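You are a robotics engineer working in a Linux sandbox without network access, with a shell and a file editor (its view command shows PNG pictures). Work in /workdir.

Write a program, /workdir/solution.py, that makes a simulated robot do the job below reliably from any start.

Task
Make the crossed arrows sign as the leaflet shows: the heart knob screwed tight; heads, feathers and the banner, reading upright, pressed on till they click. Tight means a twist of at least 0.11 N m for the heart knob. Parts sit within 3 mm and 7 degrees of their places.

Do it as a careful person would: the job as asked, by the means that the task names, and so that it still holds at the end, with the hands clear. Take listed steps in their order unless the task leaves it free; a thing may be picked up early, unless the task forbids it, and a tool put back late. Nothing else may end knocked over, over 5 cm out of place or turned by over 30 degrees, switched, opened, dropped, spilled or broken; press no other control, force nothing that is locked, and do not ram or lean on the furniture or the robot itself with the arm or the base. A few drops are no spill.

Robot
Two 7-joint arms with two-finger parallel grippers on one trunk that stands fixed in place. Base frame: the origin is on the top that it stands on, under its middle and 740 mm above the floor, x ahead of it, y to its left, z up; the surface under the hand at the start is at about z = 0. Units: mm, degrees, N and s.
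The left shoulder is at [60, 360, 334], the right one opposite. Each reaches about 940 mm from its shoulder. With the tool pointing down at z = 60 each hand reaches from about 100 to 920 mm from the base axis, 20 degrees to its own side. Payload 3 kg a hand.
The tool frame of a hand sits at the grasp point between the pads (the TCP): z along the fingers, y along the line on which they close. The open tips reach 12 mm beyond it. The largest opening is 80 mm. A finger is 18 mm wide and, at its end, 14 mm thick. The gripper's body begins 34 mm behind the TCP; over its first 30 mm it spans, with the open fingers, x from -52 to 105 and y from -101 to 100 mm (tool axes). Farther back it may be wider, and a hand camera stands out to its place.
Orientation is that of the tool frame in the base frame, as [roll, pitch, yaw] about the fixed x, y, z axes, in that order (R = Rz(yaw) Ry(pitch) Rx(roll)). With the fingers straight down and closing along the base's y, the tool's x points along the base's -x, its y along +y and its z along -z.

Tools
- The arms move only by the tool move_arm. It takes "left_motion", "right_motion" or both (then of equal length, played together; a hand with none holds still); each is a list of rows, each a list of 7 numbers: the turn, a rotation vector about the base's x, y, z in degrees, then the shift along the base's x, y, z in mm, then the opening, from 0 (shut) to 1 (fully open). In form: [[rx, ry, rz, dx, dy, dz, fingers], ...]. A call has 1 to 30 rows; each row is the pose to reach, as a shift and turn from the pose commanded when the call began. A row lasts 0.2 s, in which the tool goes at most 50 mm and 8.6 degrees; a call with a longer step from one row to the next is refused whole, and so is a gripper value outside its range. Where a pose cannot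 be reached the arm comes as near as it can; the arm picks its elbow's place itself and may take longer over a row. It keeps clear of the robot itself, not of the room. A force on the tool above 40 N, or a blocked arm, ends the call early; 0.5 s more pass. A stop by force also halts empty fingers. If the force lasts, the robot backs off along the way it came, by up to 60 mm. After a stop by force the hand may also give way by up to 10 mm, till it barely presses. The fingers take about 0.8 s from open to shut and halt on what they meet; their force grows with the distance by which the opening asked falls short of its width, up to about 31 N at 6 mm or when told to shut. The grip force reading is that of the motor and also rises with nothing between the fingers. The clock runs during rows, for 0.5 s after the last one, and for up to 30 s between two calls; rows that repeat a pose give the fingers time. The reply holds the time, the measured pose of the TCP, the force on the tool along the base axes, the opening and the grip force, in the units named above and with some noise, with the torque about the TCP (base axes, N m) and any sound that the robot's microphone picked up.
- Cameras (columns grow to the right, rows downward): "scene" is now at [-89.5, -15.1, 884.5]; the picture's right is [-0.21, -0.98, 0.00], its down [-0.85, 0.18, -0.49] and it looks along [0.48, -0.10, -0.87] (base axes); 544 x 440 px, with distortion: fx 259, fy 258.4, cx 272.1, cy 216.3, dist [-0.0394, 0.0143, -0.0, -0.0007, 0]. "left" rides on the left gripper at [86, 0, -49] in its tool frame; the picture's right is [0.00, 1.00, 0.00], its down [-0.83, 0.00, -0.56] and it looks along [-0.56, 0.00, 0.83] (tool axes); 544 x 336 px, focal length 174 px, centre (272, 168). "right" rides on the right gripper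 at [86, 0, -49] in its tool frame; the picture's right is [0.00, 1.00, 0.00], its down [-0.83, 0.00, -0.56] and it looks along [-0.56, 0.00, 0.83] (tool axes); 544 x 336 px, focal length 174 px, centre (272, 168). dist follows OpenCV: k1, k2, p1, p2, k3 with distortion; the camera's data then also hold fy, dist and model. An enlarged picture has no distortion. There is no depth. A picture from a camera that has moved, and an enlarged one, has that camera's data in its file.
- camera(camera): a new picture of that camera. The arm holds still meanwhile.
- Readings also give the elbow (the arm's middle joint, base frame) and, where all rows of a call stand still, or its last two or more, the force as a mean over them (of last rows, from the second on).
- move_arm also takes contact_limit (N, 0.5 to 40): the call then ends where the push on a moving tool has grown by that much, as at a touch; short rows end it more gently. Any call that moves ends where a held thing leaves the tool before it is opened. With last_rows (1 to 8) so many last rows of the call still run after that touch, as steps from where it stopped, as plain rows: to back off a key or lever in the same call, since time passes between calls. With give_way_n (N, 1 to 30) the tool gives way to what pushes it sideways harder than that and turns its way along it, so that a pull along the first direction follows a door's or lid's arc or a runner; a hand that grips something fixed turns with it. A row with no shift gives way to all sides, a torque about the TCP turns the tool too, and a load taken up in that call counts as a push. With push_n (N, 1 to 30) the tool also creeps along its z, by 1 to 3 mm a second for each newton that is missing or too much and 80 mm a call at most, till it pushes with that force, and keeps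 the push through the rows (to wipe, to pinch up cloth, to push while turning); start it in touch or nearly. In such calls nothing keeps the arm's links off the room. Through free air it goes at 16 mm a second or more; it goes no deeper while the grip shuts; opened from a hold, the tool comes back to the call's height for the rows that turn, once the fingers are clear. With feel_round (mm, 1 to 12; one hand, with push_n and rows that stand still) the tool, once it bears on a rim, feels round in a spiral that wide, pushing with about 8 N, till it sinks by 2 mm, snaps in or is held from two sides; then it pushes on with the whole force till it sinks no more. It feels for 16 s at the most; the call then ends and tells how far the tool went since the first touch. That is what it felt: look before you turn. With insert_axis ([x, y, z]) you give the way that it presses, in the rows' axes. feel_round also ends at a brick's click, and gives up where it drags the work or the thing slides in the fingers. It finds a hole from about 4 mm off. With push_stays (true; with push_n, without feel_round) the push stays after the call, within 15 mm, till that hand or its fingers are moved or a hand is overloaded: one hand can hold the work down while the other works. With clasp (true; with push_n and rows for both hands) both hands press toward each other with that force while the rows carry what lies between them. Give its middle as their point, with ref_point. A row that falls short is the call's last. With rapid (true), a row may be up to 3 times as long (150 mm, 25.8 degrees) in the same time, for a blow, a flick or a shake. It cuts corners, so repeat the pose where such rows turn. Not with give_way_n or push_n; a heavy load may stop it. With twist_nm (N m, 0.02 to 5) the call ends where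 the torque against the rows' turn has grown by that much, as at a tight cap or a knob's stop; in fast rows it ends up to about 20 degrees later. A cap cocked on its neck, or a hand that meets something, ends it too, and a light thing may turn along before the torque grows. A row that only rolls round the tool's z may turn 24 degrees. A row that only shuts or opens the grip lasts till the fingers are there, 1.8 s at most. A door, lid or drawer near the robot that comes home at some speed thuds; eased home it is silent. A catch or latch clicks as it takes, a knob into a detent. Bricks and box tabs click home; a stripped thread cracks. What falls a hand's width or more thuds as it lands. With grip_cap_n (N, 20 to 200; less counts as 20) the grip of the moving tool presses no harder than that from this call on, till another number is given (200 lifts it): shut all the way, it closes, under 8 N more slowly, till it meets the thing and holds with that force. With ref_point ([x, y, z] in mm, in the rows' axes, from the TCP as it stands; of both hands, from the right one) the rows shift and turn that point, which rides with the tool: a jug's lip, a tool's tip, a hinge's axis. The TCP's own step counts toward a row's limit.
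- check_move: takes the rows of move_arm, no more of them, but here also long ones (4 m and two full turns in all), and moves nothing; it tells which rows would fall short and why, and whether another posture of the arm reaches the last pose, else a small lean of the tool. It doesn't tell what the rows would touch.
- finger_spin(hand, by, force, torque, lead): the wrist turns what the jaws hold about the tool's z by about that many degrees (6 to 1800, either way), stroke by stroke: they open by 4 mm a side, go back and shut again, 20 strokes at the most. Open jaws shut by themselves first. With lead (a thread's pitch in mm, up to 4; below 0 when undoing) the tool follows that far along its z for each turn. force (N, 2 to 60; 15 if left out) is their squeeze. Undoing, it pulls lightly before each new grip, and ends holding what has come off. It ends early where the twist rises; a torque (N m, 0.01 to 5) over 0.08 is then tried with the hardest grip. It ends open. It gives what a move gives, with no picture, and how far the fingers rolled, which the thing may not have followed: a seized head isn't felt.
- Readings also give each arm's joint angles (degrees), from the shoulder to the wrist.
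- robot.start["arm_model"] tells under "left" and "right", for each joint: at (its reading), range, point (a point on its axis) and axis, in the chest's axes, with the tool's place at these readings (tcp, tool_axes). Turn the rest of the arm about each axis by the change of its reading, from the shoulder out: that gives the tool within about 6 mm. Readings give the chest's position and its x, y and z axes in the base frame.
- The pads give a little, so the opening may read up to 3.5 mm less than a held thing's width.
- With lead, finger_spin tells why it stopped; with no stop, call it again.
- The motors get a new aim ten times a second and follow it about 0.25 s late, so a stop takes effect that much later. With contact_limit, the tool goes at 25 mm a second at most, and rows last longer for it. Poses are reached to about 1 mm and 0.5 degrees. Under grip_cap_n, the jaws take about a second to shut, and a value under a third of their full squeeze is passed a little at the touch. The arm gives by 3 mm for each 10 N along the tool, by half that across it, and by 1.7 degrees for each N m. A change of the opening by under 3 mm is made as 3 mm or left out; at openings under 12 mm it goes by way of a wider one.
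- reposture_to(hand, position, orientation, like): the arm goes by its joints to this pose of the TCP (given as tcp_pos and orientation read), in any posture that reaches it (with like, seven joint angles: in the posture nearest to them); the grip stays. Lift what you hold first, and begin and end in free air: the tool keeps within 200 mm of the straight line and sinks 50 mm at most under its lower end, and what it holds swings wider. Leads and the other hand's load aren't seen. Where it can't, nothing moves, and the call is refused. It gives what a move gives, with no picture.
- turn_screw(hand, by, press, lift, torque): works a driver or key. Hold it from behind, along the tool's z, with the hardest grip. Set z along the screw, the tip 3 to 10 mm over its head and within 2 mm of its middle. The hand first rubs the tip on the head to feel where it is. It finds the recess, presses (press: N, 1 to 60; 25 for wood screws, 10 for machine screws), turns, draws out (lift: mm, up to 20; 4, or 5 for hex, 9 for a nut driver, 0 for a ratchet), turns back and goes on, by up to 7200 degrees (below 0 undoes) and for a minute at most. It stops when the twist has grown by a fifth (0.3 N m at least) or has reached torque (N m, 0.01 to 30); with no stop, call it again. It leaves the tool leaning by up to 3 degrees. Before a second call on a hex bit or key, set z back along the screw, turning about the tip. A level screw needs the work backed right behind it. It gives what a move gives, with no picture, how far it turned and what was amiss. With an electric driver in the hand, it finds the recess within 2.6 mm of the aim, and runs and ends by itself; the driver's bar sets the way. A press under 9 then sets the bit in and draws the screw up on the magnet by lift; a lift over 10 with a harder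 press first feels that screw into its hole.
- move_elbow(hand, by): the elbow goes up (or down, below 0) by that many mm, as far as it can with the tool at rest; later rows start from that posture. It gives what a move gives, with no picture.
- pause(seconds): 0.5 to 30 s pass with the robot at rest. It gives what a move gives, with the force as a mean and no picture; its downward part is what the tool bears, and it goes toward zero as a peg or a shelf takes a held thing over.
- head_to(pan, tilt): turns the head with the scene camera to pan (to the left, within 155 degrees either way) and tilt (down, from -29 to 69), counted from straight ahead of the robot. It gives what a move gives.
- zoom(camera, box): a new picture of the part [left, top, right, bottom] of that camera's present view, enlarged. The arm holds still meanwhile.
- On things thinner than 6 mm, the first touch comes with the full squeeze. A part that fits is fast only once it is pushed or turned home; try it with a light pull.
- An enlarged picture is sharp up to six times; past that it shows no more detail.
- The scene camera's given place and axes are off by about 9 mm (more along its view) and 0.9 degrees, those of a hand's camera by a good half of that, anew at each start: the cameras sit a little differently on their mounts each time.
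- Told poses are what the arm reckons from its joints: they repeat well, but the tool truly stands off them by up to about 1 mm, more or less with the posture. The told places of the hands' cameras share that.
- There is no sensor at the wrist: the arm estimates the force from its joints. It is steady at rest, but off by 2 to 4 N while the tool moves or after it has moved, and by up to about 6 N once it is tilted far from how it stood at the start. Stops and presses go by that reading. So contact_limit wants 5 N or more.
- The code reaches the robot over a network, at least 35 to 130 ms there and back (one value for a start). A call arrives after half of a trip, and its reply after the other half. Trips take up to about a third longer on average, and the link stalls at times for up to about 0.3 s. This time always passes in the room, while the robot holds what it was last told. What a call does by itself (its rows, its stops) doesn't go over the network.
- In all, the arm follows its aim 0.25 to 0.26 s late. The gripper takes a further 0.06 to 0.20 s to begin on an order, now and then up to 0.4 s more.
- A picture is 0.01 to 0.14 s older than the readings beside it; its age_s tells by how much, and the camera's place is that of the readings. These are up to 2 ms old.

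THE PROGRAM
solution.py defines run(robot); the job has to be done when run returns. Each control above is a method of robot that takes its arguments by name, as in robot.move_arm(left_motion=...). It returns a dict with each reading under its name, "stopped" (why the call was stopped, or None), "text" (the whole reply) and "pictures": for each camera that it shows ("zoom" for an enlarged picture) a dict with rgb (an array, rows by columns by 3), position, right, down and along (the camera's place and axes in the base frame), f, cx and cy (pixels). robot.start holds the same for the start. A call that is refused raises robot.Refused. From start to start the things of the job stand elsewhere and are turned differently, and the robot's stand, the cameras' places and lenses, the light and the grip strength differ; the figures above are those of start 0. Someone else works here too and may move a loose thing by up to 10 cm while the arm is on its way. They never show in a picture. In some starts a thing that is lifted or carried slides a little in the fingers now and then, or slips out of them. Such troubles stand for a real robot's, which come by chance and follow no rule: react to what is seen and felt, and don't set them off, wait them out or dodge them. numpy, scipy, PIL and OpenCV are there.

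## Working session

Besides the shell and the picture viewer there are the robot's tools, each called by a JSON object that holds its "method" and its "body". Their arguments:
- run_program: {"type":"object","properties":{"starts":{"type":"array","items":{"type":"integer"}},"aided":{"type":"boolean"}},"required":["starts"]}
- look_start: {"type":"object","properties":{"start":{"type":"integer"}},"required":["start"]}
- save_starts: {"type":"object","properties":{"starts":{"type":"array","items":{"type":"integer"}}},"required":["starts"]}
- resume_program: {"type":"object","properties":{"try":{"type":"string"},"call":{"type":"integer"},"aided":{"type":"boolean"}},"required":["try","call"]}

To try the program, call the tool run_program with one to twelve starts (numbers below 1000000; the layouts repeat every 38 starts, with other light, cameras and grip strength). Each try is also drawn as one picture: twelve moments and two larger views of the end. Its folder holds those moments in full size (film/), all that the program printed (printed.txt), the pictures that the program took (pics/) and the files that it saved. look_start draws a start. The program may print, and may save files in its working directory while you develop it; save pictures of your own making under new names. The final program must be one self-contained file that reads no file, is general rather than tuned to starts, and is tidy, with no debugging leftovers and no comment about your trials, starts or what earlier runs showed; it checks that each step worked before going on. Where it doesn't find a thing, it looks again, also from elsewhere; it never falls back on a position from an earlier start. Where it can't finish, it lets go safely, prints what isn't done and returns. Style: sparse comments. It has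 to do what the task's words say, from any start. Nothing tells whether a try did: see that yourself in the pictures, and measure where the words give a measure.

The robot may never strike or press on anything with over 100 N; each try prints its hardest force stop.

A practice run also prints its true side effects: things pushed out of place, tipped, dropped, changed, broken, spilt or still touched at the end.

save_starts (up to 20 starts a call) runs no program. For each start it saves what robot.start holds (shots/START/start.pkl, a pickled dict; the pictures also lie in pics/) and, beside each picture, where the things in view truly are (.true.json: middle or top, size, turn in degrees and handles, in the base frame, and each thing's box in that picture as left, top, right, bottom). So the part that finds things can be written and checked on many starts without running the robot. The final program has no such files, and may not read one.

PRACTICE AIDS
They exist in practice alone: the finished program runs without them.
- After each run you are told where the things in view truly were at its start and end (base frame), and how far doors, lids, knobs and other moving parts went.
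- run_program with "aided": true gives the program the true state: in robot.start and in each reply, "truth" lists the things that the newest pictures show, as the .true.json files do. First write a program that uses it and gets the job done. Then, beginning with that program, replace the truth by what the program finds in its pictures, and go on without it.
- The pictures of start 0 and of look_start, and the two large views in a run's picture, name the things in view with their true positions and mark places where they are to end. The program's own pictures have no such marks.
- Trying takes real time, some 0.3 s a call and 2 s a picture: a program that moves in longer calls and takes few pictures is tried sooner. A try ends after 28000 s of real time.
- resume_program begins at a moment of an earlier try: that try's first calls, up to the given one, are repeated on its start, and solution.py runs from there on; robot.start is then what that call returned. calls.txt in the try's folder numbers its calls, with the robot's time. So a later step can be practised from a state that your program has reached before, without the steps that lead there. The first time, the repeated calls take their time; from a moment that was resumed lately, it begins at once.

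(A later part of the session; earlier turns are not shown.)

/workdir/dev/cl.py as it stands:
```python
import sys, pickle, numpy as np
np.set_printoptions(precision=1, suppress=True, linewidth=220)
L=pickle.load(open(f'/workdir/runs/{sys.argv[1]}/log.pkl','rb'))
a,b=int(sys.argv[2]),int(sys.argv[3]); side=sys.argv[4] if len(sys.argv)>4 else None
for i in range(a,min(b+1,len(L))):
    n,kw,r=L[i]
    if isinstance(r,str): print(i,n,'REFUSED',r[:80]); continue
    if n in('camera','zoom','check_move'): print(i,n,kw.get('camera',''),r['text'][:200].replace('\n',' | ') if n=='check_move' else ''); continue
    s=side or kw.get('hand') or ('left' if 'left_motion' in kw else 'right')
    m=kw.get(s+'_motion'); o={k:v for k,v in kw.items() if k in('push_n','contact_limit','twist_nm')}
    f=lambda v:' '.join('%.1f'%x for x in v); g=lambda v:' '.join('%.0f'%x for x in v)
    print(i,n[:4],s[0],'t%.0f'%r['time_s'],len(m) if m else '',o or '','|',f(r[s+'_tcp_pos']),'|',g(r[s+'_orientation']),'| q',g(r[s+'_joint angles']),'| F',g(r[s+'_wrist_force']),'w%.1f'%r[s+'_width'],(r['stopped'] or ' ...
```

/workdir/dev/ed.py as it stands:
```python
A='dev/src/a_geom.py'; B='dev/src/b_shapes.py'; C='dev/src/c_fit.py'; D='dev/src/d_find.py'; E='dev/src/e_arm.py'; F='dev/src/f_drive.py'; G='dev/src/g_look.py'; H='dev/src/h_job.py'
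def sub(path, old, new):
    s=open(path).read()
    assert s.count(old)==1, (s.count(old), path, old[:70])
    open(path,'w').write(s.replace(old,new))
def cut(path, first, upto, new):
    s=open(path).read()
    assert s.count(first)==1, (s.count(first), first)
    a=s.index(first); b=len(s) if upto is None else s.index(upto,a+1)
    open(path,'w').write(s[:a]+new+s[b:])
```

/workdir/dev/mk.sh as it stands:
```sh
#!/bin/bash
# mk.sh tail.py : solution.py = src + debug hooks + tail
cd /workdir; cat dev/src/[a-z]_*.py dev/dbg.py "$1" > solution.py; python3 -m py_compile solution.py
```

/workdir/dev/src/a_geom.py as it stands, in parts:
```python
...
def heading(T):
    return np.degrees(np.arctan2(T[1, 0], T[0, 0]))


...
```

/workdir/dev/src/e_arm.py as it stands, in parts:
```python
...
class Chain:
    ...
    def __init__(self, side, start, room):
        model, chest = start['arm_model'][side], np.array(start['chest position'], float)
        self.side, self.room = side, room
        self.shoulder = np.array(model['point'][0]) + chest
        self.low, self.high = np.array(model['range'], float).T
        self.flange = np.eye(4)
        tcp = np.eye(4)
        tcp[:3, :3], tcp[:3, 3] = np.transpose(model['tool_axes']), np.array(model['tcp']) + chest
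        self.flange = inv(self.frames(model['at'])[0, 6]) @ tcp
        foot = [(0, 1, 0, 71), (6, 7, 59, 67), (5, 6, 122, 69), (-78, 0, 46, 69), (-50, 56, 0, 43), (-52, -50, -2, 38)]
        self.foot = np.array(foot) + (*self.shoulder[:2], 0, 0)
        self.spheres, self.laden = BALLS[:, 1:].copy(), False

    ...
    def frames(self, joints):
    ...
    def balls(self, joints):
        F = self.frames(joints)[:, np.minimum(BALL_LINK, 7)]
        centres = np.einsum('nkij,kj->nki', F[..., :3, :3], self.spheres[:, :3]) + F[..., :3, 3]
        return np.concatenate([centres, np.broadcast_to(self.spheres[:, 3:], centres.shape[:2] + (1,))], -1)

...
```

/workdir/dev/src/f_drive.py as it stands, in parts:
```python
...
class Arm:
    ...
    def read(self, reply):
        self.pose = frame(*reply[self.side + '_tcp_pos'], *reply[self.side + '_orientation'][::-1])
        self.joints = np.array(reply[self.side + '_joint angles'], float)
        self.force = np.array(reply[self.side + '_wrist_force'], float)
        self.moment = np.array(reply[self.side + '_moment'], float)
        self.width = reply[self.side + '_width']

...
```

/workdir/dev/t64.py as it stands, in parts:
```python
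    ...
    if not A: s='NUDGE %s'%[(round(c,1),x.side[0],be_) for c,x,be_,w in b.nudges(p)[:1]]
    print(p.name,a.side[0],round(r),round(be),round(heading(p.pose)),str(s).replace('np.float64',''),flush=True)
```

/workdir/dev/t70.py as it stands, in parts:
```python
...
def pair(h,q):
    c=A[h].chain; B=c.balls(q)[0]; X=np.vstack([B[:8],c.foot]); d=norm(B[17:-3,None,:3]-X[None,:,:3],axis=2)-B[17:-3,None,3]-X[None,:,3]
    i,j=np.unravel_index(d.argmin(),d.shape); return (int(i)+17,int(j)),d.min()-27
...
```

```bash
cd /workdir; cat dev/src/g_look.py; cat dev/dbg.py dev/x8.py dev/x10.py dev/x11.py
```

```text
# ---------------------------------------------------------------- the kit, and where it is

TILTS = 0, 15, 30, 45, -10, -20, -27


def tip_depth(tilt):
    """How far the fingertips reach below the TCP."""
    return 12 * np.cos(np.radians(tilt)) + 9 * np.sin(np.radians(abs(tilt)))


def grips_on(shape, mounting, spare):
    """Grips from (x, y, turn, height of what the fingertips stay above). Spare and tilted ones only lay a part elsewhere."""
    grips, pad = [], lattice((-9, -50), (9, 50), 0.2)
    for (x, y, yaw, floor), half_turn, tilt in itertools.product([*mounting, *spare], (0, 180), TILTS):
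        level = frame(x, y, 0, yaw + half_turn)
        across = pad[shape.height_at(apply(level, pad)) > floor + 1][:, 1]
        height = floor + 2 + tip_depth(0 if shape is KNOB else tilt)
        pose = level @ tool(0, (across.min() + across.max()) / 2, height, 0, tilt)
        grips.append(Grip(pose, np.ptp(across) + 0.6, tilt, (x, y, yaw, floor) in mounting and not tilt))
    return grips


class Thing:
    """A part of the kit. It belongs at seat, in its host's frame; at spot, fingertips can press it home.

    forms holds the grips for each shape in which it may lie. A fallen shaft is righted by a pinch on two of its pegs.
    """

    def __init__(self, name, shape, colour, host=None, seat=None, spot=0, grips=(), spare=()):
        self.name, self.shape, self.colour, self.host, self.seat, self.spot = name, shape, colour, host, seat, spot
        self.pose, self.placed, self.done = None, False, False
        self.doubts, self.decoys, self.relays, self.seen_closely = Counter(), [], 0, False
        self.upright, self.forms = shape, {shape: grips_on(shape, grips, spare)}
        for side, fallen in FALLEN.get(shape, {}).items():
            pinches = [Grip(tool(x, 17.2 * side, 13.8, -90 * side), width, 0, True) for x, width in ((-77, 35), (84.5, 18))]
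            self.forms[fallen] = pinches + grips_on(fallen, (), [(x, 0, 0, 0) for x in (-22, 22, -45, 60)])

    @property
    def grips(self):
        return self.forms[self.shape]

    @property
    def fallen(self):
        return self.shape is not self.upright

    def goal(self):
        return self.host.pose @ self.seat

    def in_place(self, pose):
        """Whether it would stand on its pegs or its stud in this pose, home or not."""
        off = inv(self.goal()) @ pose
        if self.shape is KNOB:
            return norm(off[:2, 3]) < 6 and -10 < off[2, 3] < 2 and lean(off) < 10
        return norm(off[:2, 3]) < 2.8 and -4 < off[2, 3] < 6 and lean(off) < 6 and abs(heading(off)) < 4 and not self.fallen


def kit():
    """The sign, and its parts in the leaflet's order."""
    sign = Thing('sign', SIGN, PINK)
    arrows = [('white', WHITE, SHAFTS[0], 45), ('brown', BROWN, SHAFTS[1], 135)]
    shafts = [Thing(f'{name} shaft', shape, colour, sign, frame(z=18, yaw=yaw), -25, [(x, 0, 0, 0) for x in (-20, 20, -55, 55)],
                    [(-77, 0, 0, 0), (85, 0, 0, 0), (-77, 0, 90, 13.5), (84.5, 0, 90, 13.5)])
              for name, colour, shape, yaw in arrows]
    knob = Thing('heart knob', KNOB, RED, sign, frame(z=38, yaw=29), 0, [(0, 0, 45, 12), (0, 0, 135, 12)],
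                 [(0, 0, 0, 12), (0, 3, 90, 12), (0, 13, 90, 12), (-6, -6, 45, 12), (6, -6, 135, 12), (3, 3, 45, 12), (-3, 3, 135, 12)])
    heads = [Thing(f'{name} head', HEAD, colour, shaft, frame(95.5, 0, 14), -11, [(-20, 0, 0, 0)],
                   [(0, y, 90, 0) for y in (0, -6, 6)] + [(x, 0, yaw, 0) for x in (-13, -22) for yaw in (27, -27)] + [(-30, 0, 0, 0), (-12, 0, 0, 0)])
             for (name, colour, _, _), shaft in zip(arrows, shafts)]
    feathers = [Thing(f'{name} feather', FEATHER, colour, shaft, frame(-85, 0, 14), 8, [(8, 0, 0, 0)],
                      [(0, 0, 90, 0), (-10, 0, 0, 0), (-26, 0, 0, 0), (22, 0, 0, 0)])
                for (name, colour, _, _), shaft in zip(arrows, shafts)]
    banner = Thing('banner', BANNER, BLACK, sign, frame(0, -92, 18), 0, [(0, 0, 0, 0)], [(-26, 0, 0, 0), (26, 0, 0, 0)])
    return sign, [*shafts, knob, *heads, *feathers, banner]


class Bench:
    """Keeps track of the room and the kit by the cameras."""
    LOW, HIGH = np.array([0, -950]), np.array([700, 500])

    def __init__(self, robot):
        self.robot, self.room = robot, Room()
        self.sign, self.parts = kit()
        self.arms = [Arm(robot, 'right', self.room, tool(270, -835, 330, 114)), Arm(robot, 'left', self.room, tool(380, 450, 400))]
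        self.arms[0].other, self.arms[1].other = self.arms[::-1]

    def assembly(self):
        return [self.sign] + [part for part in self.parts if part.placed]

    def cover(self, thing):
        return [(other.shape, other.pose) for other in self.assembly() if other is not thing and other.pose is not None]

    def put(self, thing, pose):
        """Notes a thing's pose; what is mounted on it goes along."""
        for part in self.parts:
            if part.placed and part.host is thing:
                self.put(part, pose @ inv(thing.pose) @ part.pose)
        thing.pose = pose

    def match(self, thing, shape, guess, views, loose):
        """The best fit near a rough guess, over the turns that its outline leaves open."""
        spread = (10, 10, 4 * loose, loose, loose, 10)
        if thing is self.sign:
            mounted = [(part.shape, part.colour, inv(thing.pose) @ part.pose) for part in self.assembly()[1:]]
            T, score = sign_turn(fit(SIGN, guess, views, (10, 10, 4 * loose, loose / 4, loose / 4, 0), reach=8)[0], views, mounted), -1
            for x, y in ((0, 0), (0, 0), (2.5, 0), (-2.5, 0), (0, 2.5), (0, -2.5)):
                if score < 0.85:
                    guess = frame(*T[:3, 3], heading(T)) @ frame(x, y)
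                    found = fit(SIGN, guess, views, (*spread[:5], 2), [(shape, guess @ seat) for shape, _, seat in mounted], 4)
                    T, score = max((T, score), found, key=second)
            return T, score
        turns = range(0, 360, 30) if shape is KNOB else (0,)
        T, score = max((fit(thing.upright, guess @ frame(yaw=turn), views, spread, self.cover(thing), 7) for turn in turns), key=second)
        if shape is BANNER:
            view = max(views, key=lambda view: view.shows(view.project(apply(T, BANNER.corners))).sum())
            T = T @ frame(yaw=180 * (lettering(T, view) < 0))
        if thing.upright in SHAFTS:
            T, score = fit(shape, shaft_ends(T, views, thing.colour), views, spread, self.cover(thing), 4)
        return T, score

    def recognise(self, thing, views, low=LOW, high=HIGH, arm=None):
        """Looks for a thing in these pictures, and closer with the arm's camera. True if it is found."""
        best, found = {SIGN: 1.15, KNOB: 1.62}.get(thing.shape, 1.33), None
        loose = 0.0 if arm and arm.calibrated else 1.0
        taken = [other.pose[:2, 3] for other in self.assembly() if other is not thing and other.shape is thing.shape]
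        levels = (0, -14, 14) if loose and thing is self.sign else (0,)
        guesses = [guess for z in levels for guess in sightings(thing.upright, thing.colour, views, low, high, z)]
        for guess, patch in sorted(guesses, key=second, reverse=True):
            if patch + 1 < best or any(norm(guess[:2, 3] - at) < 25 for at in taken + thing.decoys * (arm is None)):
                continue
            close = [arm.picture(apply(guess, thing.shape.corners * (1.25, 1.25, 1)))] if arm else views
            fits = [(*self.match(thing, shape, guess, close, loose), shape) for shape in thing.forms]
            T, score, shape = max(fits, key=lambda option: option[1] + 0.18 * (option[2] is thing.upright))
            if arm: print('   saw', thing.name, xyz(T), round(patch, 2), round(score, 2), list(thing.forms).index(shape) or '')  # DEBUG
            if patch + score > best and score > 0.55:
                best, found, thing.shape = patch + score, T, shape
                if best > 1.6:
                    break
        if found is not None:
            if thing.pose is None or apart(thing.pose, found)[0] > 35:
                thing.doubts.clear()
            self.put(thing, flat(found))
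            thing.seen_closely = not loose
            self.room.vacate(apply(thing.pose, thing.shape.surface(2)) - (25 * loose, 0, 0))
        return found is not None

    def observe(self, arm, thing, radius=130):
        """Finds a thing anew near its last place, from where the arm is."""
        around = thing.pose[:2, 3]
        reach = radius + thing.shape.radius
        view = arm.picture()
        return self.recognise(thing, [view], around - reach, around + reach, arm) or self.aslant(arm, thing, view)

    def aslant(self, arm, thing, view):
        """Looks for a part that is not flat on the table: in its seat, on the sign or across something. True if found."""
        if thing is self.sign or not arm.calibrated:
            return False
        shape, guesses, places = thing.upright, [thing.pose] * bool(thing.pose[2, 3]), [(thing.pose, 5)]
        if self.refine(self.sign, [view], reach=6.0):
            guesses.append(thing.goal())
            places = [(self.sign.pose, 18), (self.sign.pose, 30), *places]
        for T, z in places:
            guesses += [guess for guess, _ in sightings(shape, thing.colour, [view], T[:2, 3] - 170, T[:2, 3] + 170, z, 2)]
        turns = range(0, 360, 60) if shape is KNOB else (0, 180) if shape in SHAFTS else (0,)
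        slants = [(0, 0), *arc(0, 0, min(14, 700 / shape.radius), n=4)]
        found, best = None, 0.8 if shape is KNOB else 0.7
        for guess in guesses:
            close = [arm.picture(apply(guess, shape.corners * (1.3, 1.3, 1)))]
            for form, yaw, slant in itertools.product(thing.forms, turns, slants):
                T = guess @ frame(0, 0, 0, yaw, *slant)
                for reach in (9, 4):
                    T, score = fit(form, T, close, (8, 8, 6, 10, 10, 20), self.cover(thing), reach)
                colours, seen = sample(close, apply(T, form.surface(3)))
                if score > best and -3 < T[2, 3] < 65 and colours[seen, thing.colour].sum() > 0.6 * seen.sum():
                    found, best, thing.shape = T, score, form
            print('   aslant', thing.name, found is not None and xyz(inv(self.sign.pose) @ found), round(best, 2))  # DEBUG
            if best > 0.92:
                break
        if found is not None:
            thing.pose = flat(found) if found[2, 3] < 3 and lean(found) < 4 else found
            thing.seen_closely, thing.placed = True, thing.in_place(found)
        return found is not None

    def refine(self, thing, views, spread=(3, 3, 0.3, 0.1, 0.1, 2), reach=4.0, load=()):
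        """Fits a thing where it is thought to be. True if it is there."""
        T, score = fit(thing.shape, thing.pose, views, spread, [*self.cover(thing), *load], reach)
        print('      fit', thing.name, xyz(inv(thing.pose) @ T), round(score, 2))  # DEBUG
        there = score > (0.48 if thing is self.sign else 0.55)
        if there:
            self.put(thing, T if thing.pose[2, 3] else flat(T))
        return there

    def survey(self, things):
        """Looks over the whole table with the scene camera and the parked right hand. Returns what is not found."""
        for arm in sorted(self.arms, key=lambda arm: np.allclose(arm.joints, arm.parked, atol=1)):
            arm.park()
        self.robot.head_to(pan=-15, tilt=62)
        whole = View(self.robot.camera(camera='scene')['pictures']['scene'])
        views = [View(enlarged(self.robot, 'scene', whole, np.c_[box(x, x + 395, y, y + 340), np.zeros(4)]), whole.table)
                 for x in (0, 395) for y in (-930, -590, -250, 90)]
        if not self.room.table.any():
            self.room.survey([whole, *views])
        missing = [thing for thing in things if not self.recognise(thing, views)]
        if missing:
            view = self.arms[0].picture()
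            missing = [thing for thing in missing if not self.recognise(thing, [view], arm=self.arms[0])]
        return missing

    def use(self, arm):
        arm.other.park()
        return arm

    def vantages(self, point, height, arms=None):
        """Poses from which a hand camera sees this point well, the easiest first."""
        options = []
        for arm, yaw, back in itertools.product(arms or self.arms, range(0, 360, 30), (0.3, 0.7)):
            T = frame(*point, yaw=yaw) @ tool(50 - back * height, 0, height)
            options.append((arm.ease(T) + 2 * back + arm.handicap + max(apart(arm.pose, T)) / 400, arm, T))
        return [option[1:] for option in sorted(options, key=first) if option[0] < np.inf]

    def tour(self, thing, count=3):
        """Takes a hand camera to a few sides of a thing's last place, and yields the arm at each."""
        used = []
        for arm, T in self.vantages(thing.pose[:2, 3], 190):
            if len(used) < count and all(apart(T, other)[1] > 80 for other in used):
                used.append(T)
                try:
                    if not arm.calibrated and thing is not self.sign:
                        self.calibrate(arm)
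                    self.use(arm).travel(T)
                except Trouble:
                    continue
                yield arm

    def search(self, thing):
        """Looks near the last place, then over the whole table, then from above patch by patch."""
        if thing.pose is not None:
            if any(self.observe(arm, thing, 200) for arm in self.tour(thing)):
                return
            thing.decoys.append(thing.pose[:2, 3])
        if not self.survey([thing]):
            return
        for x, y in itertools.product((200, 480), (-260, -520, -780, 0, 260)):
            over_table = self.room.bare(lattice((x - 150, y - 150), (x + 150, y + 150), 10)).mean() > 0.1
            for arm, T in self.vantages((x, y), 290)[:int(over_table)]:
                self.use(arm).travel(T)
                if self.recognise(thing, [arm.picture()], arm=arm):
                    return
        raise Trouble(f'the {thing.name} is nowhere to be seen')

    def calibrate(self, arm):
        """Finds how the hand camera really sits, from three sides of the sign."""
        seen, arm.handicap = [], arm.handicap + 3
        options = [frame(yaw=yaw) @ tool(-back, side, z) for yaw in range(0, 360, 30) for back, side, z in ((35, 40, 170), (70, -40, 210), (150, 0, 210))]
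        for _ in range(9):
            poses = [frame(*self.sign.pose[:2, 3]) @ T for T in options]
            costs = [arm.ease(T) + norm(option[:2, 3]) / 100 + sum(4 * max(0, 1 - apart(T, view.hand[0])[1] / 110) for view, _ in seen)
                     for T, option in zip(poses, options)]
            if min(costs) == np.inf:
                break
            options.pop(int(np.argmin(costs)))
            self.use(arm).travel(poses[np.argmin(costs)])
            if not self.observe(arm, self.sign):
                seen = []
                self.search(self.sign)
                continue
            view = arm.picture(apply(self.sign.pose, SIGN.corners))
            T, score = self.match(self.sign, SIGN, self.sign.pose, [view], 1.0)
            T, score = fit(SIGN, T, [view], (5, 5, 5, 1, 1, 1), self.cover(self.sign), 1.5)
            seen = seen[-2:] + [(view, T)] * int(score > 0.7)
            if len(seen) == 3 and self.solve_mount(arm, seen):
                return
        raise Trouble(f'the {arm.side} camera could not be calibrated')

    def solve_mount(self, arm, seen):
        rim, guess = np.c_[arc(0, 0, 110, n=8), np.full(8, 18)], self.sign.pose

        def misses(p):
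            sign = apply(guess @ frame(p[6], p[7], 0, p[8]), rim)
            off = [apply(view.told @ twist(p[:6]) @ inv(view.pose) @ T, rim) - sign for view, T in seen]
            return np.r_[np.ravel(off), p[:6] / (6, 6, 6, 0.7, 0.7, 0.7)]

        p = optimize.least_squares(misses, np.zeros(9)).x
        error = np.abs(misses(p)[:-6]).max()
        print('   mount', arm.side, p[:6].round(2), round(error, 2))  # DEBUG
        if error < 0.8:
            arm.mount, arm.calibrated, arm.handicap = twist(p[:6]), True, 0.0
            self.put(self.sign, guess @ frame(p[6], p[7], 0, p[8]))
            self.sign.seen_closely = True
            arm.picture()
        return arm.calibrated


# ---- debugging hooks (development only)
import pickle as _pk, time as _tm, traceback as _tb
LOG = []; QUIET = False
class Spy:
    def __init__(s, robot):
        s._r = robot; s.start = robot.start; s.Refused = robot.Refused; s.truth = {t['name']: t for t in robot.start.get('truth', [])}; s.n = 0
        LOG.append(('start', {}, robot.start))
    def __getattr__(s, name):
        def f(**kw):
            s.n += 1
            try: r = getattr(s._r, name)(**kw)
            except s.Refused as e:
                LOG.append((name, kw, str(e))); QUIET or print('   REFUSED', s.n, name, np.round(kw.get('position', 0)), np.round(kw.get('like', 0)), str(e)[:150]); raise
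            LOG.append((name, kw, r))
            for t in r.get('truth', []): s.truth[t['name']] = t
            if r.get('stopped') and not any(k in kw for k in ('twist_nm', 'contact_limit')): print('   STOP', s.n, name, r['stopped'][:150])
            for k in r:
                if any(w in k for w in ('sound', 'hear', 'mic')): print('   SOUND', s.n, k, r[k])
            for line in r.get('text', '').splitlines():
                if any(w in line.lower() for w in ('click', 'thud', 'crack', 'sound', 'heard')): print('   TEXT', s.n, line[:160])
            return r
        return f
def dump():
    out = []
    for n, kw, r in LOG:
        if isinstance(r, dict) and r.get('pictures'):
            r = dict(r, pictures={k: dict(p, rgb=cv2.imencode('.png', np.asarray(p['rgb']))[1]) for k, p in r['pictures'].items()})
        out.append((n, kw, r))
    _pk.dump(out, open('log.pkl', 'wb'))
np.set_printoptions(precision=1, suppress=True, linewidth=200)
def xyz(T): return np.r_[T[:3,3],Rotation.from_matrix(T[:3,:3]).as_euler('xyz',degrees=True)]
FITS = []; _SHAPES = [SIGN, *SHAFTS, HEAD, FEATHER, BANNER, KNOB, *[s for f in FALLEN.values() for s in f.values()]]
_vi = View.__init__
def _init(s, *a, **k): _vi(s, *a, **k); s.call = len(LOG) - 1
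View.__init__ = _init
_fit = fit
def fit(shape, T, views, spread, others=(), reach=5.0):
    out = _fit(shape, T, views, spread, others, reach)
    FITS.append((len(LOG) - 1, _SHAPES.index(shape), T, [(v.call, v.pose, v.hand, v.table) for v in views], spread, [(_SHAPES.index(s), P) for s, P in others], reach, *out))
    return out
_dump = dump
def dump(): _dump(); _pk.dump(FITS, open('fits.pkl', 'wb'))


import sys as _sys, io as _io
_run = run
def run(robot):
    robot=Spy(robot); out=_sys.stdout; buf=_io.StringIO(); _sys.stdout=buf; t0=_tm.process_time()
    try: _run(robot)
    except Exception: _tb.print_exc(limit=-4,file=buf)
    _sys.stdout=out; t=buf.getvalue(); open('trace.txt','w').write(t); print(t.splitlines()[-1][:100],'setbacks',t.count('Setback'),'calls',robot.n,'cpu %.0f'%(_tm.process_time()-t0))
    dump()


import sys as _sys, io as _io
_run = run
def run(robot):
    robot=Spy(robot); out=_sys.stdout; buf=_io.StringIO(); _sys.stdout=buf; t0=_tm.process_time()
    try: _run(robot)
    except Exception: _tb.print_exc(limit=-4,file=buf)
    _sys.stdout=out; t=buf.getvalue(); open('trace.txt','w').write(t); print(t.splitlines()[-1][:100],'setbacks',t.count('Setback'),'calls',robot.n,'cpu %.0f'%(_tm.process_time()-t0))
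    dump()
_line_up = Job.line_up; _rng = np.random.default_rng(); _dropped = set()
def line_up(self):
    arm, part, _ = self.held
    if part.name not in _dropped:
        _dropped.add(part.name)
        for _ in range(20):
            goal = part.goal() @ frame(*_rng.uniform(-45, 45, 2), 0, _rng.uniform(-25, 25))
            T = flat(goal, CARRY) @ inv(self.in_hand)
            if arm.ease(T) < 4: break
        arm.carry(T); arm.grip(70); arm.grip(0); print('DROP', part.name, xyz(inv(self.sign.pose) @ goal))
        arm.picture(); t = [v for k, v in self.robot.truth.items() if all(w in k for w in part.name.split())]
        print('   truth', [(v['centre'], v.get('yaw'), v.get('tilt')) for v in t])
        self.check_grip()
    return _line_up(self)
Job.line_up = line_up

_plan, _forced = Job.plan, set()
def _p(self, part, seats):
    if part.name in ('white shaft', 'heart knob', 'brown head', 'white feather', 'banner') and part.name not in _forced:
        if part.doubts['nudges'] and any(arm.calibrated for arm in self.arms) and getattr(self, 'slid', None) is part or part.doubts['nudges'] > 3: _forced.add(part.name)
        else: return None
    return _plan(self, part, seats)
Job.plan = _p
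_nudge = Job.nudge
def _n(self, part):
    before = part.pose
    _nudge(self, part)
    print('   NUDGED', part.name, xyz(inv(before) @ part.pose))
    if apart(before, part.pose)[0] > 8: self.slid = part
Job.nudge = _n


import sys as _sys, io as _io
_run = run
def run(robot):
    robot=Spy(robot); out=_sys.stdout; buf=_io.StringIO(); _sys.stdout=buf; t0=_tm.process_time()
    try: _run(robot)
    except Exception: _tb.print_exc(limit=-4,file=buf)
    _sys.stdout=out; t=buf.getvalue(); open('trace.txt','w').write(t); print(t.splitlines()[-1][:100],'setbacks',t.count('Setback'),'calls',robot.n,'cpu %.0f'%(_tm.process_time()-t0))
    dump()
```

```bash
cd /workdir/dev; cat t69.py; echo ------; cat t70.py; echo ------; cat t54.py; echo ------; cat t19.py; echo -----; cat rp.py; cat sb.sh tr.sh; ls ../runs | tail -20
```

```text
from t19 import *
b,T=setup(0); A={a.side:a for a in b.arms}
rows=[]
for d in sorted(glob.glob('/workdir/runs/03[0-9]*')+glob.glob('/workdir/runs/04*')):
    try: L=pickle.load(open(d+'/log.pkl','rb'))
    except Exception: continue
    cur={}; w={}
    for k,(n,kw,r) in enumerate(L):
        if n=='reposture_to' and 'like' in kw:
            h=kw['hand']; ok=not isinstance(r,str)
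            rows.append((d[-12:],k,h,ok,np.array(kw['like']),cur[h],np.array(r[h+'_joint angles']) if ok else None,w[h],np.array(kw['position'])))
        if isinstance(r,dict) and 'left_joint angles' in r:
            for h in A: cur[h]=np.array(r[h+'_joint angles']); w[h]=r[h+'_width']
pickle.dump(rows,open('/tmp/repo.pkl','wb')); print(len(rows),sum(not r[3] for r in rows))
------
from t19 import *
b,T=setup(0); A={a.side:a for a in b.arms}; rows=pickle.load(open('/tmp/repo.pkl','rb'))
def parts(h,q):
    c=A[h].chain; other=A[h].obstacle(); balls=c.balls(q); body=balls[:,(BALL_LINK>=2)&(BALL_LINK<9)]
    return np.array([gaps(body,c.foot)-27,gaps(body,other[-6:])-41,gaps(body,MAST)+10,gaps(balls[:,17:-3],balls[:,:8])-27,gaps(balls[:,BALL_LINK>=7],balls[:,14:22]),0.6*(gaps(balls[:,16:22],other[4:8])-135)]).T
def pair(h,q):
    c=A[h].chain; B=c.balls(q)[0]; X=np.vstack([B[:8],c.foot]); d=norm(B[17:-3,None,:3]-X[None,:,:3],axis=2)-B[17:-3,None,3]-X[None,:,3]
    i,j=np.unravel_index(d.argmin(),d.shape); return (int(i)+17,int(j)),d.min()-27
if __name__=='__main__':
  import collections
  S=collections.defaultdict(lambda:[[],[]])
  for d,k,h,ok,like,cur,got,w,pos in rows:
    if np.abs(like-cur).max()>25: continue
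    q=got if ok else like; p,g=pair(h,q[None])
    if g<22: S[p][ok].append(round(g))
  for p,(no,yes) in sorted(S.items()): print(p,BALLS[p[0]].astype(int),'refused',dict(sorted(collections.Counter(no).items())),'\n          ok',dict(sorted(collections.Counter(yes).items())[:9]))
------
from t19 import *
for s,k in [tuple(map(int,a.split(','))) for a in sys.argv[1:]]:
    b,T=setup(s)
    for p in b.parts[:k]: mount(b,p)
    p=b.parts[k]; t=time.time(); print(s,p.name,xyz(p.pose)[[0,1,5]])
    seats=b.seat_costs(p,p.goal())
    print(' direct',[(round(c,1),a.side[0],i) for c,a,i in b.grasps(p,p.pose,seats)[:5]])
    A=b.any_grasps(p,p.pose,5); print(' any',[(round(c,1),a.side[0],i,p.grips[i].tilt) for c,a,i in A[:5]],'%.0fs'%(time.time()-t))
    for c,a,i in A[:2]:
        print('  haul',b.haul(p,p.pose,a,i,frame(300,-300)),[xyz(x)[[0,1,5]] for x in itertools.islice(b.spots(p,a,p.grips[i],p.pose,seats),2)])
    t=time.time(); print(' nudges',[(round(c,1),a.side[0],be,xyz(w[0]).round(),round(apart(w[0],w[-1])[0])) for c,a,be,d,w in (b.nudges(p,False) or b.nudges(p,True))[:3]],'%.0fs'%(time.time()-t))
------
from t5 import *
class R: pass
def setup(s):
    r=R(); r.start=pickle.load(open(f'/workdir/shots/{s}/start.pkl','rb')); T=layout(s); b=Job(r); room=b.room
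    room.wall=(740. if max(t['centre'][0] for t in T.values())>700 or 'light switch rocker' not in T else 690.)-20; room.foot[:]=room.wall
    G=room.GRID; room.table[:]=(G[...,0]>0)&(G[...,0]<room.wall)&(G[...,1]>min(-480,min(t['centre'][1] for n,t in T.items() if n in names)-60))&(G[...,1]<330)
    for n,t in T.items():
        if 'leaflet' in n and 'size' in t:
            m=np.abs(G[0,:,1]-t['centre'][1])<t['size'][0]/2+15; room.foot[m]=t['centre'][0]-t['size'][1]/2-10
    room.table&=G[...,0]<room.foot
    for n,th in zip(names,[b.sign,*b.parts]):
        if n in T:
            th.pose=frame(*T[n]['centre'][:2],0,T[n]['yaw']); th.seen_closely=True
            P=lattice(th.shape.low,th.shape.high,2).reshape(-1,3); P=P[th.shape.height_at(P)>0]
            room.table[room.cells(*apply(th.pose,P).T[:2])]=False
    for a in b.arms:
        a.calibrated=True; a.handicap=0; a.pose=a.aim=a.home; q=a.chain.solve(a.home); a.joints=a.parked=q[a.chain.strain(q,np.array([[0,0,5000,1.]]*8)).argmin()]
    return b,T
def mount(b,p):
    if p.pose is not None:
        P=lattice(p.shape.low,p.shape.high,2).reshape(-1,3); b.room.table[b.room.cells(*apply(p.pose,P).T[:2])]=True
    p.pose=p.goal(); p.placed=True
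if __name__=='__main__':
  for s in map(int,sys.argv[1:]):
    b,T=setup(s); out=[]; t0=time.time()
    for p in b.parts:
        seats=b.seat_costs(p,p.goal()); m=min(seats.values())
        if m==np.inf: out.append('SHIFT')
        elif p.pose is None: out.append('?')
        else:
            w=b.plan(p,seats)
            out.append('DRAG(%d,%d)'%tuple(p.pose[:2,3]) if w is None else w[0].side[0]+('relay%d'%p.grips[w[1]].tilt if w[3] is not None else '')+('!%d'%m if m>4 else ''))
        mount(b,p)
    print(s,'sign',xyz(b.sign.pose)[[0,1,5]].astype(int),' '.join(out),'%.0fs'%(time.time()-t0),flush=True)
-----
# rp.py: job=upto(run, call): replays a run's own build up to a call
import sys,os,pickle,cv2,numpy as np,runpy,io,contextlib
class Halt(BaseException): pass
def upto(run,call):
    L=pickle.load(open(f'/workdir/runs/{run}/log.pkl','rb'))
    for n,kw,r in L:
        if isinstance(r,dict):
            for p in (r.get('pictures') or {}).values(): p['rgb']=cv2.imdecode(p['rgb'],1)
    class Robot:
        class Refused(Exception): pass
        start=L[0][2]; i=0
        def __getattr__(s,name):
            def f(**kw):
                s.i+=1; n,k,r=L[s.i]
                if s.i==call: raise Halt()
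                assert n==name,('diverged',s.i,n,name)
                if isinstance(r,str): raise s.Refused(r)
                return r
            return f
    g={}; exec(compile(open(f'/workdir/runs/{run}/solution.py').read(),'solution.py','exec'),g)
    job=g["Job"](g["Spy"](Robot())); tb=None
    try:
        with contextlib.redirect_stdout(io.StringIO()): job.work()
    except Halt as h: tb=h.__traceback__
    frames={}
    while tb: frames[tb.tb_frame.f_code.co_name]=tb.tb_frame.f_locals; tb=tb.tb_next
    return job,g,L,frames
#!/bin/bash
# sb.sh run [n]: setbacks of a run
grep -A1 "Setback\|STOP\|REFUSED\|^==\|slid\|DROP" /workdir/runs/$1/trace.txt | grep "Setback\|STOP\|REFUSED\|^==\|slid\|DROP\| at [0-9]" | sed "s/  */ /g; s/'//g; s/\[ /[/g; s/Setback: /SB /; s/advance:/adv:/; s/; the commanded pose is now the measured one//; s/(the readings are from after the stop)//; s/it found no way there; nothing moved//; s/reposture_to/repo/" | awk '/^ at /{printf "%s",$0; next}{printf "\n%s",$0}' | cut -c1-210 | uniq -c | sed 's/^ *1 //; s/^ *//' | head -${2:-30}; echo
#!/bin/bash
# tr.sh run from-pattern [n] [drop-pattern]: compact trace
sed -n "/$2/,\$p" /workdir/runs/$1/trace.txt | grep -v "TEXT\|${4:-ZZZ}" | sed "s/  */ /g; s/\[ /[/g; s/'//g; s/attempt:[0-9]*, //; s/advance:/adv:/" | cut -c1-170 | uniq -c | sed 's/^ *1 //; s/^ *//' | head -${3:-40}
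036_start57
036_start58
036_start69
036_start73
036_start75
037_start0
037_start1
037_start18
037_start20
037_start3
037_start7
038_start0
038_start18
038_start20
038_start3
038_start7
039_start127
039_start165
039_start96
replay
```

```bash
cd /workdir/dev; python3 t70.py 2>&1 | cut -c1-260; ./sb.sh 039_start127 40; ./sb.sh 039_start165 30
```

```text
(19, 1) [  4  -2  78 -76  38] refused {1: 1} 
          ok {-2: 1, 7: 1, 13: 1, 14: 3, 17: 1, 20: 1}
(19, 5) [  4  -2  78 -76  38] refused {0: 1, 3: 1} 
          ok {-6: 1, -5: 1, -4: 3, -3: 1, -2: 2, 1: 2, 2: 1, 5: 1, 6: 1}
(20, 2) [ 4 -3 77 -3 47] refused {} 
          ok {13: 1, 14: 1, 17: 1}
(22, 1) [ 5  2  1  3 48] refused {20: 1} 
          ok {14: 1, 15: 1, 16: 5, 17: 6, 18: 7, 19: 9, 20: 8, 21: 12, 22: 5}
(23, 5) [ 5 86 38  0 41] refused {} 
          ok {21: 1}
(24, 1) [  5  87 -14  -1  44] refused {} 
          ok {20: 1}
(24, 5) [  5  87 -14  -1  44] refused {} 
          ok {19: 1}
(27, 9) [  7   0 -79 -50  27] refused {} 
          ok {9: 3, 10: 3, 15: 2, 21: 1, 22: 1}
(27, 10) [  7   0 -79 -50  27] refused {} 
          ok {8: 5, 10: 4, 11: 1, 20: 1, 21: 3, 22: 1}
(29, 9) [  7   2  80 -53  26] refused {-1: 5, 2: 6, 6: 10, 7: 22} 
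          ok {3: 2, 4: 3, 5: 5, 6: 5, 7: 4, 8: 4, 12: 6, 13: 7, 14: 1}
(29, 10) [  7   2  80 -53  26] refused {} 
          ok {4: 1, 5: 3, 6: 1, 7: 1, 13: 2, 14: 3, 15: 2, 18: 2, 19: 2}
(30, 10) [  7   2  81 -97  24] refused {} 
          ok {12: 2, 13: 2}
(37, 10) [  7  91   0 -72  24] refused {} 
          ok {-1: 3, 0: 2, 1: 1, 2: 4, 3: 6, 4: 6, 5: 6, 6: 9, 7: 6}
(39, 9) [  7 -33  -2 -58  25] refused {} 
          ok {14: 2, 15: 2}
(39, 10) [  7 -33  -2 -58  25] refused {} 
          ok {13: 1, 14: 3, 15: 1, 20: 2, 21: 2}
(40, 9) [  8   0 -36   1  12] refused {18: 1} 
          ok {}
(42, 9) [ 8  0 36  1 12] refused {} 
          ok {8: 1, 15: 8, 16: 2, 19: 1}

== white shaft call 12
== brown shaft call 66
== heart knob call 105
== white head call 290
== brown head call 333
REFUSED 351 repo [183. 288. 41.] [17. 9. -4. 172. 33. 45. -1.] 
REFUSED 352 repo [183. 288. 41.] [25. 9. -12. 172. 35. 46. -2.] 
REFUSED 353 repo [183. 288. 41.] [10. 9. 2. 172. 32. 44. -0.] 
REFUSED 354 repo [183. 288. 41.] [34. 9. -19. 172. 37. 46. -4.] 
REFUSED 355 repo [183. 288. 41.] [2. 9. 10. 172. 30. 44. 1.] 
REFUSED 356 repo [183. 288. 41.] [42. 10. -26. 171. 39. 47. -5.] 
REFUSED 357 repo [183. 288. 41.] [-8. 9. 19. 172. 28. 43. 3.] 
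REFUSED 358 repo [183. 288. 41.] [-19. 10. 28. 173. 25. 42. 5.] 
SB the left arm cannot move that way. at 358 [adv:1992, take:1582, go:849, glide:824, inch:828, follow:845]
REFUSED 371 repo [183. 282. 45.] [-26. 9. 36. 173. 24. 42. 7.] 
SB the left arm cannot move that way. at 371 [adv:1992, take:1576, go:849, glide:824, inch:828, follow:845]
REFUSED 386 repo [183. 288. 41.] [-35. 11. 41. 173. 18. 41. 9.] 
SB the left arm cannot move that way. at 386 [adv:1992, take:1582, go:849, glide:824, inch:828, follow:845]
slid False brown head [192.9 312.8 0. 0. 0. -70.2] [-0.4 -1.8 -1.5]
slid False brown head [190. 338.3 0. 0. 0. -56.8] [0.6 -0.4 0.4]
slid False brown head [191.3 353.1 0. 0. 0. -46.1] [0.8 -1.5 -2. ]
slid False brown head [195. 364.5 0. 0. 0. -39.8] [0.6 -2.2 -1.1]
REFUSED 510 repo [199. 371. 41.] [9. 10. -28. 172. 39. 47. -6.] 
REFUSED 511 repo [199. 371. 41.] [1. 9. -21. 172. 37. 47. -4.] 
REFUSED 512 repo [199. 371. 41.] [-7. 9. -14. 172. 35. 46. -3.] 
REFUSED 513 repo [199. 371. 41.] [18. 11. -36. 171. 41. 49. -7.] 
REFUSED 514 repo [199. 371. 41.] [-19. 8. -3. 172. 33. 45. -1.] 
REFUSED 515 repo [199. 371. 41.] [-27. 8. 4. 172. 31. 44. 0.] 
SB the left arm cannot move that way. at 515 [adv:1992, take:1582, go:849, glide:824, inch:828, follow:845]
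REFUSED 530 repo [199. 371. 41.] [-35. 8. 11. 173. 29. 43. 1.] 
REFUSED 531 repo [199. 371. 41.] [-43. 9. 18. 173. 27. 43. 3.] 
REFUSED 532 repo [199. 371. 41.] [-51. 9. 26. 173. 25. 42. 4.] 
SB the left arm cannot move that way. at 532 [adv:1992, take:1582, go:849, glide:824, inch:828, follow:845]
SB the left arm cannot move that way. at 546 [adv:1992, take:1582, go:849, glide:824, inch:828, follow:845]
SB the left arm cannot move that way. at 560 [adv:1992, take:1582, go:849, glide:824, inch:828, follow:845]
SB the left arm cannot move that way. at 574 [adv:1992, take:1582, go:849, glide:824, inch:828, follow:845]
SB the left arm cannot move that way. at 588 [adv:1992, take:1582, go:849, glide:824, inch:828, follow:845]
SB the left arm cannot move that way. at 602 [adv:1992, take:1582, go:849, glide:824, inch:828, follow:845]
SB the left arm cannot move that way. at 616 [adv:1992, take:1582, go:849, glide:824, inch:828, follow:845]


== white shaft call 12
== brown shaft call 64
== heart knob call 103
== white head call 288
== brown head call 331
REFUSED 375 repo [183. 288. 41.] [15. 9. -3. 172. 33. 45. -1.] 
REFUSED 376 repo [183. 288. 41.] [22. 9. -9. 172. 34. 45. -2.] 
REFUSED 377 repo [183. 288. 41.] [7. 9. 5. 172. 31. 44. 0.] 
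REFUSED 378 repo [183. 288. 41.] [30. 9. -16. 172. 36. 46. -3.] 
REFUSED 379 repo [183. 288. 41.] [-1. 9. 12. 172. 29. 43. 2.] 
REFUSED 380 repo [183. 288. 41.] [40. 10. -24. 171. 38. 47. -5.] 
REFUSED 381 repo [183. 288. 41.] [-10. 9. 20. 172. 27. 43. 3.] 
REFUSED 382 repo [183. 288. 41.] [47. 11. -31. 171. 40. 48. -6.] 
SB the left arm cannot move that way. at 382 [adv:1992, take:1582, go:849, glide:824, inch:828, follow:845]
REFUSED 395 repo [184. 282. 45.] [-17. 8. 27. 173. 27. 43. 5.] 
REFUSED 396 repo [184. 282. 45.] [-25. 9. 35. 173. 24. 43. 6.] 
REFUSED 397 repo [184. 282. 45.] [-32. 10. 41. 173. 22. 42. 8.] 
SB the left arm cannot move that way. at 397 [adv:1992, take:1576, go:849, glide:824, inch:828, follow:845]
REFUSED 412 repo [217. 275. 73.] [-50. 47. 78. 163. -61. 86. 24.] 
REFUSED 413 repo [217. 275. 73.] [-48. 39. 78. 163. -57. 79. 21.] 
REFUSED 415 repo [203. 283. 61.] [-45. 34. 74. 166. -57. 73. 21.] 
REFUSED 416 repo [203. 283. 61.] [-41. 27. 73. 166. -51. 67. 17.] 
REFUSED 417 repo [203. 283. 61.] [-35. 19. 70. 167. -45. 61. 12.] 
REFUSED 418 repo [203. 283. 61.] [-27. 13. 64. 168. -39. 57. 7.] 
REFUSED 419 repo [203. 283. 61.] [-51. 54. 76. 164. -66. 90. 29.] 
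REFUSED 421 repo [188. 291. 50.] [-28. 18. 63. 169. -46. 57. 13.] 
SB the left arm cannot move that way. at 421 [adv:1992, take:1576, go:849, glide:824, inch:828, follow:845]
slid False brown head [194.7 310.1 0. 0. 0. -70.1] [-2.7 -0.2 0. ]
REFUSED 458 repo [194. 310. 41.] [5. 8. -3. 172. 36. 45. -1.] 
```

```bash
cd /workdir/dev; cat > t71.py <<'E'
from t70 import *
import collections
print(A['left'].chain.low,A['left'].chain.high)
out=collections.Counter()
for d,k,h,ok,like,cur,got,w,pos in rows:
    if np.abs(like-cur).max()>45: continue
    q=got if ok else like; p,g=pair(h,q[None])
    if p[0] in(27,29) and p[1]==9 and g<13:
        B=A[h].chain.balls(q)[0]; c=B[p[0],:3]-np.r_[A[h].base,0]; F=A[h].chain.frames(q)[0,7]
        out[(d[-8:],h[0],ok,round(g),tuple(np.round(c).astype(int).tolist()),int(q[3]),round(w),tuple(np.round(F[:3,3]-np.r_[A[h].base,0]).astype(int).tolist()),round(heading(F)))]+=1
for k,v in sorted(out.items(),key=lambda kv:(kv[0][2],kv[0][3])): print(k,v)
E
python3 t71.py | cut -c1-200 | head -70; python3 cl.py 039_start127 346 352 | cut -c1-330
```

```text
[-164.  -99. -164.    6. -164.  -33. -209.] [164.  99. 164. 174. 164. 179. 119.]
('start165', 'l', False, -1, (120, 37, 80), 172, 67, (134, -50, 41), -146) 5
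('start165', 'l', False, -1, (120, 37, 80), 171, 67, (134, -50, 41), -146) 2
('start127', 'l', False, 2, (96, 87, 80), 171, 66, (139, 11, 41), -126) 2
('start127', 'l', False, 2, (96, 87, 80), 172, 66, (139, 11, 41), -126) 6
('start127', 'l', False, 6, (130, 15, 80), 171, 66, (123, -72, 41), -160) 4
('start127', 'l', False, 6, (130, 15, 80), 172, 66, (123, -72, 41), -160) 5
('start165', 'l', False, 6, (121, 53, 80), 171, 67, (138, -33, 41), -145) 3
('_start89', 'l', False, 7, (131, 16, 80), 171, 67, (124, -72, 41), -160) 5
('_start89', 'l', False, 7, (131, 16, 80), 172, 67, (124, -72, 41), -160) 1
('_start89', 'l', False, 7, (131, 9, 84), 172, 67, (124, -78, 45), -160) 4
('start127', 'l', False, 7, (130, 9, 84), 172, 66, (123, -79, 45), -160) 1
('start165', 'l', False, 7, (131, 16, 80), 171, 67, (123, -72, 41), -160) 5
('start165', 'l', False, 7, (131, 16, 80), 172, 67, (123, -72, 41), -160) 3
('start165', 'l', False, 7, (131, 10, 84), 172, 67, (124, -78, 45), -160) 3
('start165', 'l', False, 7, (124, 47, 84), 172, 67, (140, -39, 45), -145) 5
('_start96', 'r', True, 3, (32, -113, 69), 163, 26, (113, -109, 18), -95) 1
('_start96', 'r', True, 3, (32, -113, 67), 163, 26, (112, -109, 15), -95) 1
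('_start58', 'r', True, 4, (32, -114, 73), 163, 26, (113, -109, 21), -95) 1
('_start58', 'r', True, 4, (32, -114, 69), 163, 26, (113, -109, 17), -95) 1
('_start58', 'r', True, 4, (32, -114, 67), 163, 26, (113, -109, 15), -95) 1
('_start58', 'r', True, 5, (32, -114, 77), 163, 26, (113, -109, 25), -95) 1
('_start96', 'r', True, 5, (32, -114, 81), 164, 26, (113, -110, 29), -95) 1
('_start96', 'r', True, 5, (32, -114, 77), 164, 26, (113, -110, 25), -95) 1
('_start96', 'r', True, 5, (32, -114, 73), 164, 26, (113, -110, 22), -95) 1
('_start96', 'r', True, 5, (32, -114, 75), 163, 15, (113, -110, 23), -95) 1
('_start58', 'r', True, 6, (33, -114, 85), 164, 26, (113, -109, 33), -95) 1
('_start58', 'r', True, 6, (33, -114, 81), 164, 26, (113, -109, 29), -95) 1
('_start58', 'r', True, 6, (33, -114, 75), 163, 15, (114, -110, 24), -95) 1
('start165', 'l', True, 6, (126, 35, 83), 171, 67, (140, -52, 44), -146) 1
('_start96', 'r', True, 6, (32, -114, 85), 164, 26, (112, -110, 33), -95) 1
('start127', 'l', True, 7, (101, 88, 83), 172, 66, (145, 11, 44), -126) 1
('start127', 'l', True, 7, (102, 87, 83), 172, 66, (146, 11, 44), -126) 2
('start127', 'l', True, 7, (102, 87, 83), 172, 66, (145, 11, 44), -126) 1
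('start127', 'l', True, 8, (102, 88, 83), 172, 66, (146, 12, 45), -126) 1
('start127', 'l', True, 8, (102, 87, 83), 172, 66, (146, 11, 45), -126) 2
('start127', 'l', True, 8, (102, 88, 84), 172, 66, (146, 11, 45), -126) 1
('_start20', 'r', True, 9, (128, -30, 80), 164, 45, (112, -108, 31), -5) 1
('_start20', 'r', True, 9, (129, -31, 78), 164, 45, (113, -109, 29), -5) 1
('_start20', 'r', True, 9, (129, -31, 78), 164, 45, (112, -109, 29), -6) 1
('_start20', 'r', True, 10, (129, -31, 84), 164, 45, (113, -109, 35), -5) 1
('_start20', 'r', True, 10, (129, -31, 84), 164, 45, (112, -109, 34), -6) 1
('_start20', 'r', True, 10, (129, -31, 80), 164, 45, (113, -109, 31), -5) 1
('_start79', 'r', True, 12, (111, 85, 73), 161, 56, (186, 58, 19), -111) 1
('_start79', 'r', True, 12, (111, 86, 69), 161, 56, (186, 58, 16), -111) 1
('_start79', 'r', True, 12, (111, 85, 67), 161, 56, (187, 58, 14), -111) 1
('_start89', 'l', True, 12, (136, 13, 83), 170, 67, (130, -75, 45), -160) 1
('_start58', 'r', True, 12, (132, 45, 67), 162, 54, (103, 120, 15), 13) 1
('start127', 'l', True, 12, (135, 12, 84), 172, 66, (128, -76, 45), -160) 1
('_start58', 'r', True, 13, (133, 45, 69), 162, 54, (103, 120, 17), 13) 1
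('start127', 'l', True, 13, (136, 11, 84), 171, 66, (129, -76, 45), -160) 1
('start165', 'l', True, 13, (136, 12, 84), 171, 67, (129, -75, 45), -160) 1
('start165', 'l', True, 13, (133, 33, 88), 171, 67, (147, -54, 49), -147) 1
('start165', 'l', True, 13, (129, 51, 84), 170, 67, (145, -35, 45), -145) 1
346 repo l t430   | 219.3 266.0 73.6 | 180 -45 -160 | q 18 2 -4 168 29 53 7 | F 2 -2 -1 w66.5  
347 repo l t431   | 208.0 273.9 61.7 | 180 -45 -160 | q 18 4 -4 169 30 50 4 | F -0 -1 -1 w66.5  
348 repo l t432   | 195.1 281.5 50.2 | 180 -45 -160 | q 17 7 -4 171 31 48 2 | F -0 -2 -2 w66.5  
349 repo l t433   | 188.8 284.2 44.9 | 180 -45 -160 | q 17 8 -4 171 32 46 0 | F 0 -2 -1 w66.5  
350 zoom left 
351 reposture_to REFUSED it found no way there; nothing moved
352 reposture_to REFUSED it found no way there; nothing moved
```

```bash
cd /workdir/dev; cat > t72.py <<'E'
from t70 import *
import collections
R=[(h,ok,(got if ok else like),w) for d,k,h,ok,like,cur,got,w,pos in rows if ok or np.abs(like-cur).max()<25]
Bs=[];ok=[];TT=[];W=[]
for h,o,q,w in R:
    B=A[h].chain.balls(q)[0][17:-3].copy(); B[:,:2]-=A[h].base
    if (norm(B[:,:3]-(0,0,60),axis=1)-B[:,3]).min()<125:
        F=A[h].chain.frames(q)[0,7].copy(); F[:2,3]-=A[h].base
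        Bs.append(B); ok.append(o); TT.append(F); W.append(w)
Bs=np.array(Bs); ok=np.array(ok); TT=np.array(TT); print(len(ok),(~ok).sum())
res=[]
for x,y,z in itertools.product(range(-10,50,5),range(-20,25,5),range(0,140,10)):
    g=(norm(Bs[...,:3]-(x,y,z),axis=2)-Bs[...,3]).min(1)
    r=np.percentile(g[~ok],90); res.append(((g[ok]<r).sum(),x,y,z,round(r-27,1)))
print(sorted(res)[:12])
res=[]
for p in itertools.product(range(-40,100,10),range(-100,101,10),range(-110,11,10)):
    P=TT[:,:3,:3]@np.array(p)+TT[:,:3,3]
    for z in (0,30,60,90):
        g=norm(P-(0,0,z),axis=1); r=np.percentile(g[~ok],90); res.append(((g[ok]<r).sum(),p,z,round(r)))
print(sorted(res)[:12])
E
python3 t72.py | sed 's/np.int64//g; s/np.float64//g'
```

```text
237 46
[((0), 20, -5, 20, (63.2)), ((0), 20, -5, 30, (61.3)), ((0), 25, -10, 30, (55.7)), ((0), 25, -5, 20, (58.7)), ((0), 25, -5, 30, (56.7)), ((0), 25, -5, 40, (55.7)), ((0), 25, -5, 50, (55.9)), ((0), 30, -10, 30, (51.2)), ((0), 30, -10, 40, (50.7)), ((0), 30, -5, 20, (54.3)), ((0), 30, -5, 30, (52.2)), ((0), 30, -5, 40, (51.2))]
[((0), (-10, 30, 10), 30, 124), ((0), (-10, 30, 10), 60, 128), ((0), (-10, 40, 10), 30, 118), ((0), (-10, 40, 10), 60, 121), ((0), (-10, 40, 10), 90, 132), ((0), (-10, 50, 10), 30, 112), ((0), (-10, 50, 10), 60, 115), ((0), (-10, 50, 10), 90, 127), ((0), (-10, 60, 10), 30, 106), ((0), (-10, 60, 10), 60, 110), ((0), (0, 30, -20), 60, 135), ((0), (0, 30, -20), 90, 138)]
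```

```bash
cd /workdir; cp -r dev/src dev/src_039; python3 - <<'E'
exec(open('dev/ed.py').read())
sub(E,"foot = [(0, 1, 0, 71),","foot = [(25, -5, 35, 60), (0, 1, 0, 71),")
E
dev/mk.sh dev/x8.py; cd dev; sed -i 's/(b.nudges(p,False) or b.nudges(p,True))\[:3\]/b.nudges(p,False)[:3]+b.nudges(p,True)[:3]/; s/a.side\[0\],be,xyz/a.side[0],be,d,xyz/' t54.py; head -5 t5.py; python3 t54.py 13,4 | sed 's/np.float64//g'
```

```text
from vis import *
import time
names=['round sign','white arrow shaft','brown arrow shaft','heart knob','white arrow head','brown arrow head','white arrow feather','brown arrow feather','word banner']
def layout(s):
    T={}
13 brown head [179. 286. -70.]
 direct []
 any [] 1s
 nudges [((5.4), 'r', 300, True, array([184., 277.,  22., 180.,  27., -60.]), 30), ((6.0), 'r', 330, True, array([180., 286.,  22., 180.,  27., -30.]), 30), ((6.4), 'r', 0, True, array([179., 288.,  22., 180.,  27., -45.]), 30)] 22s
```

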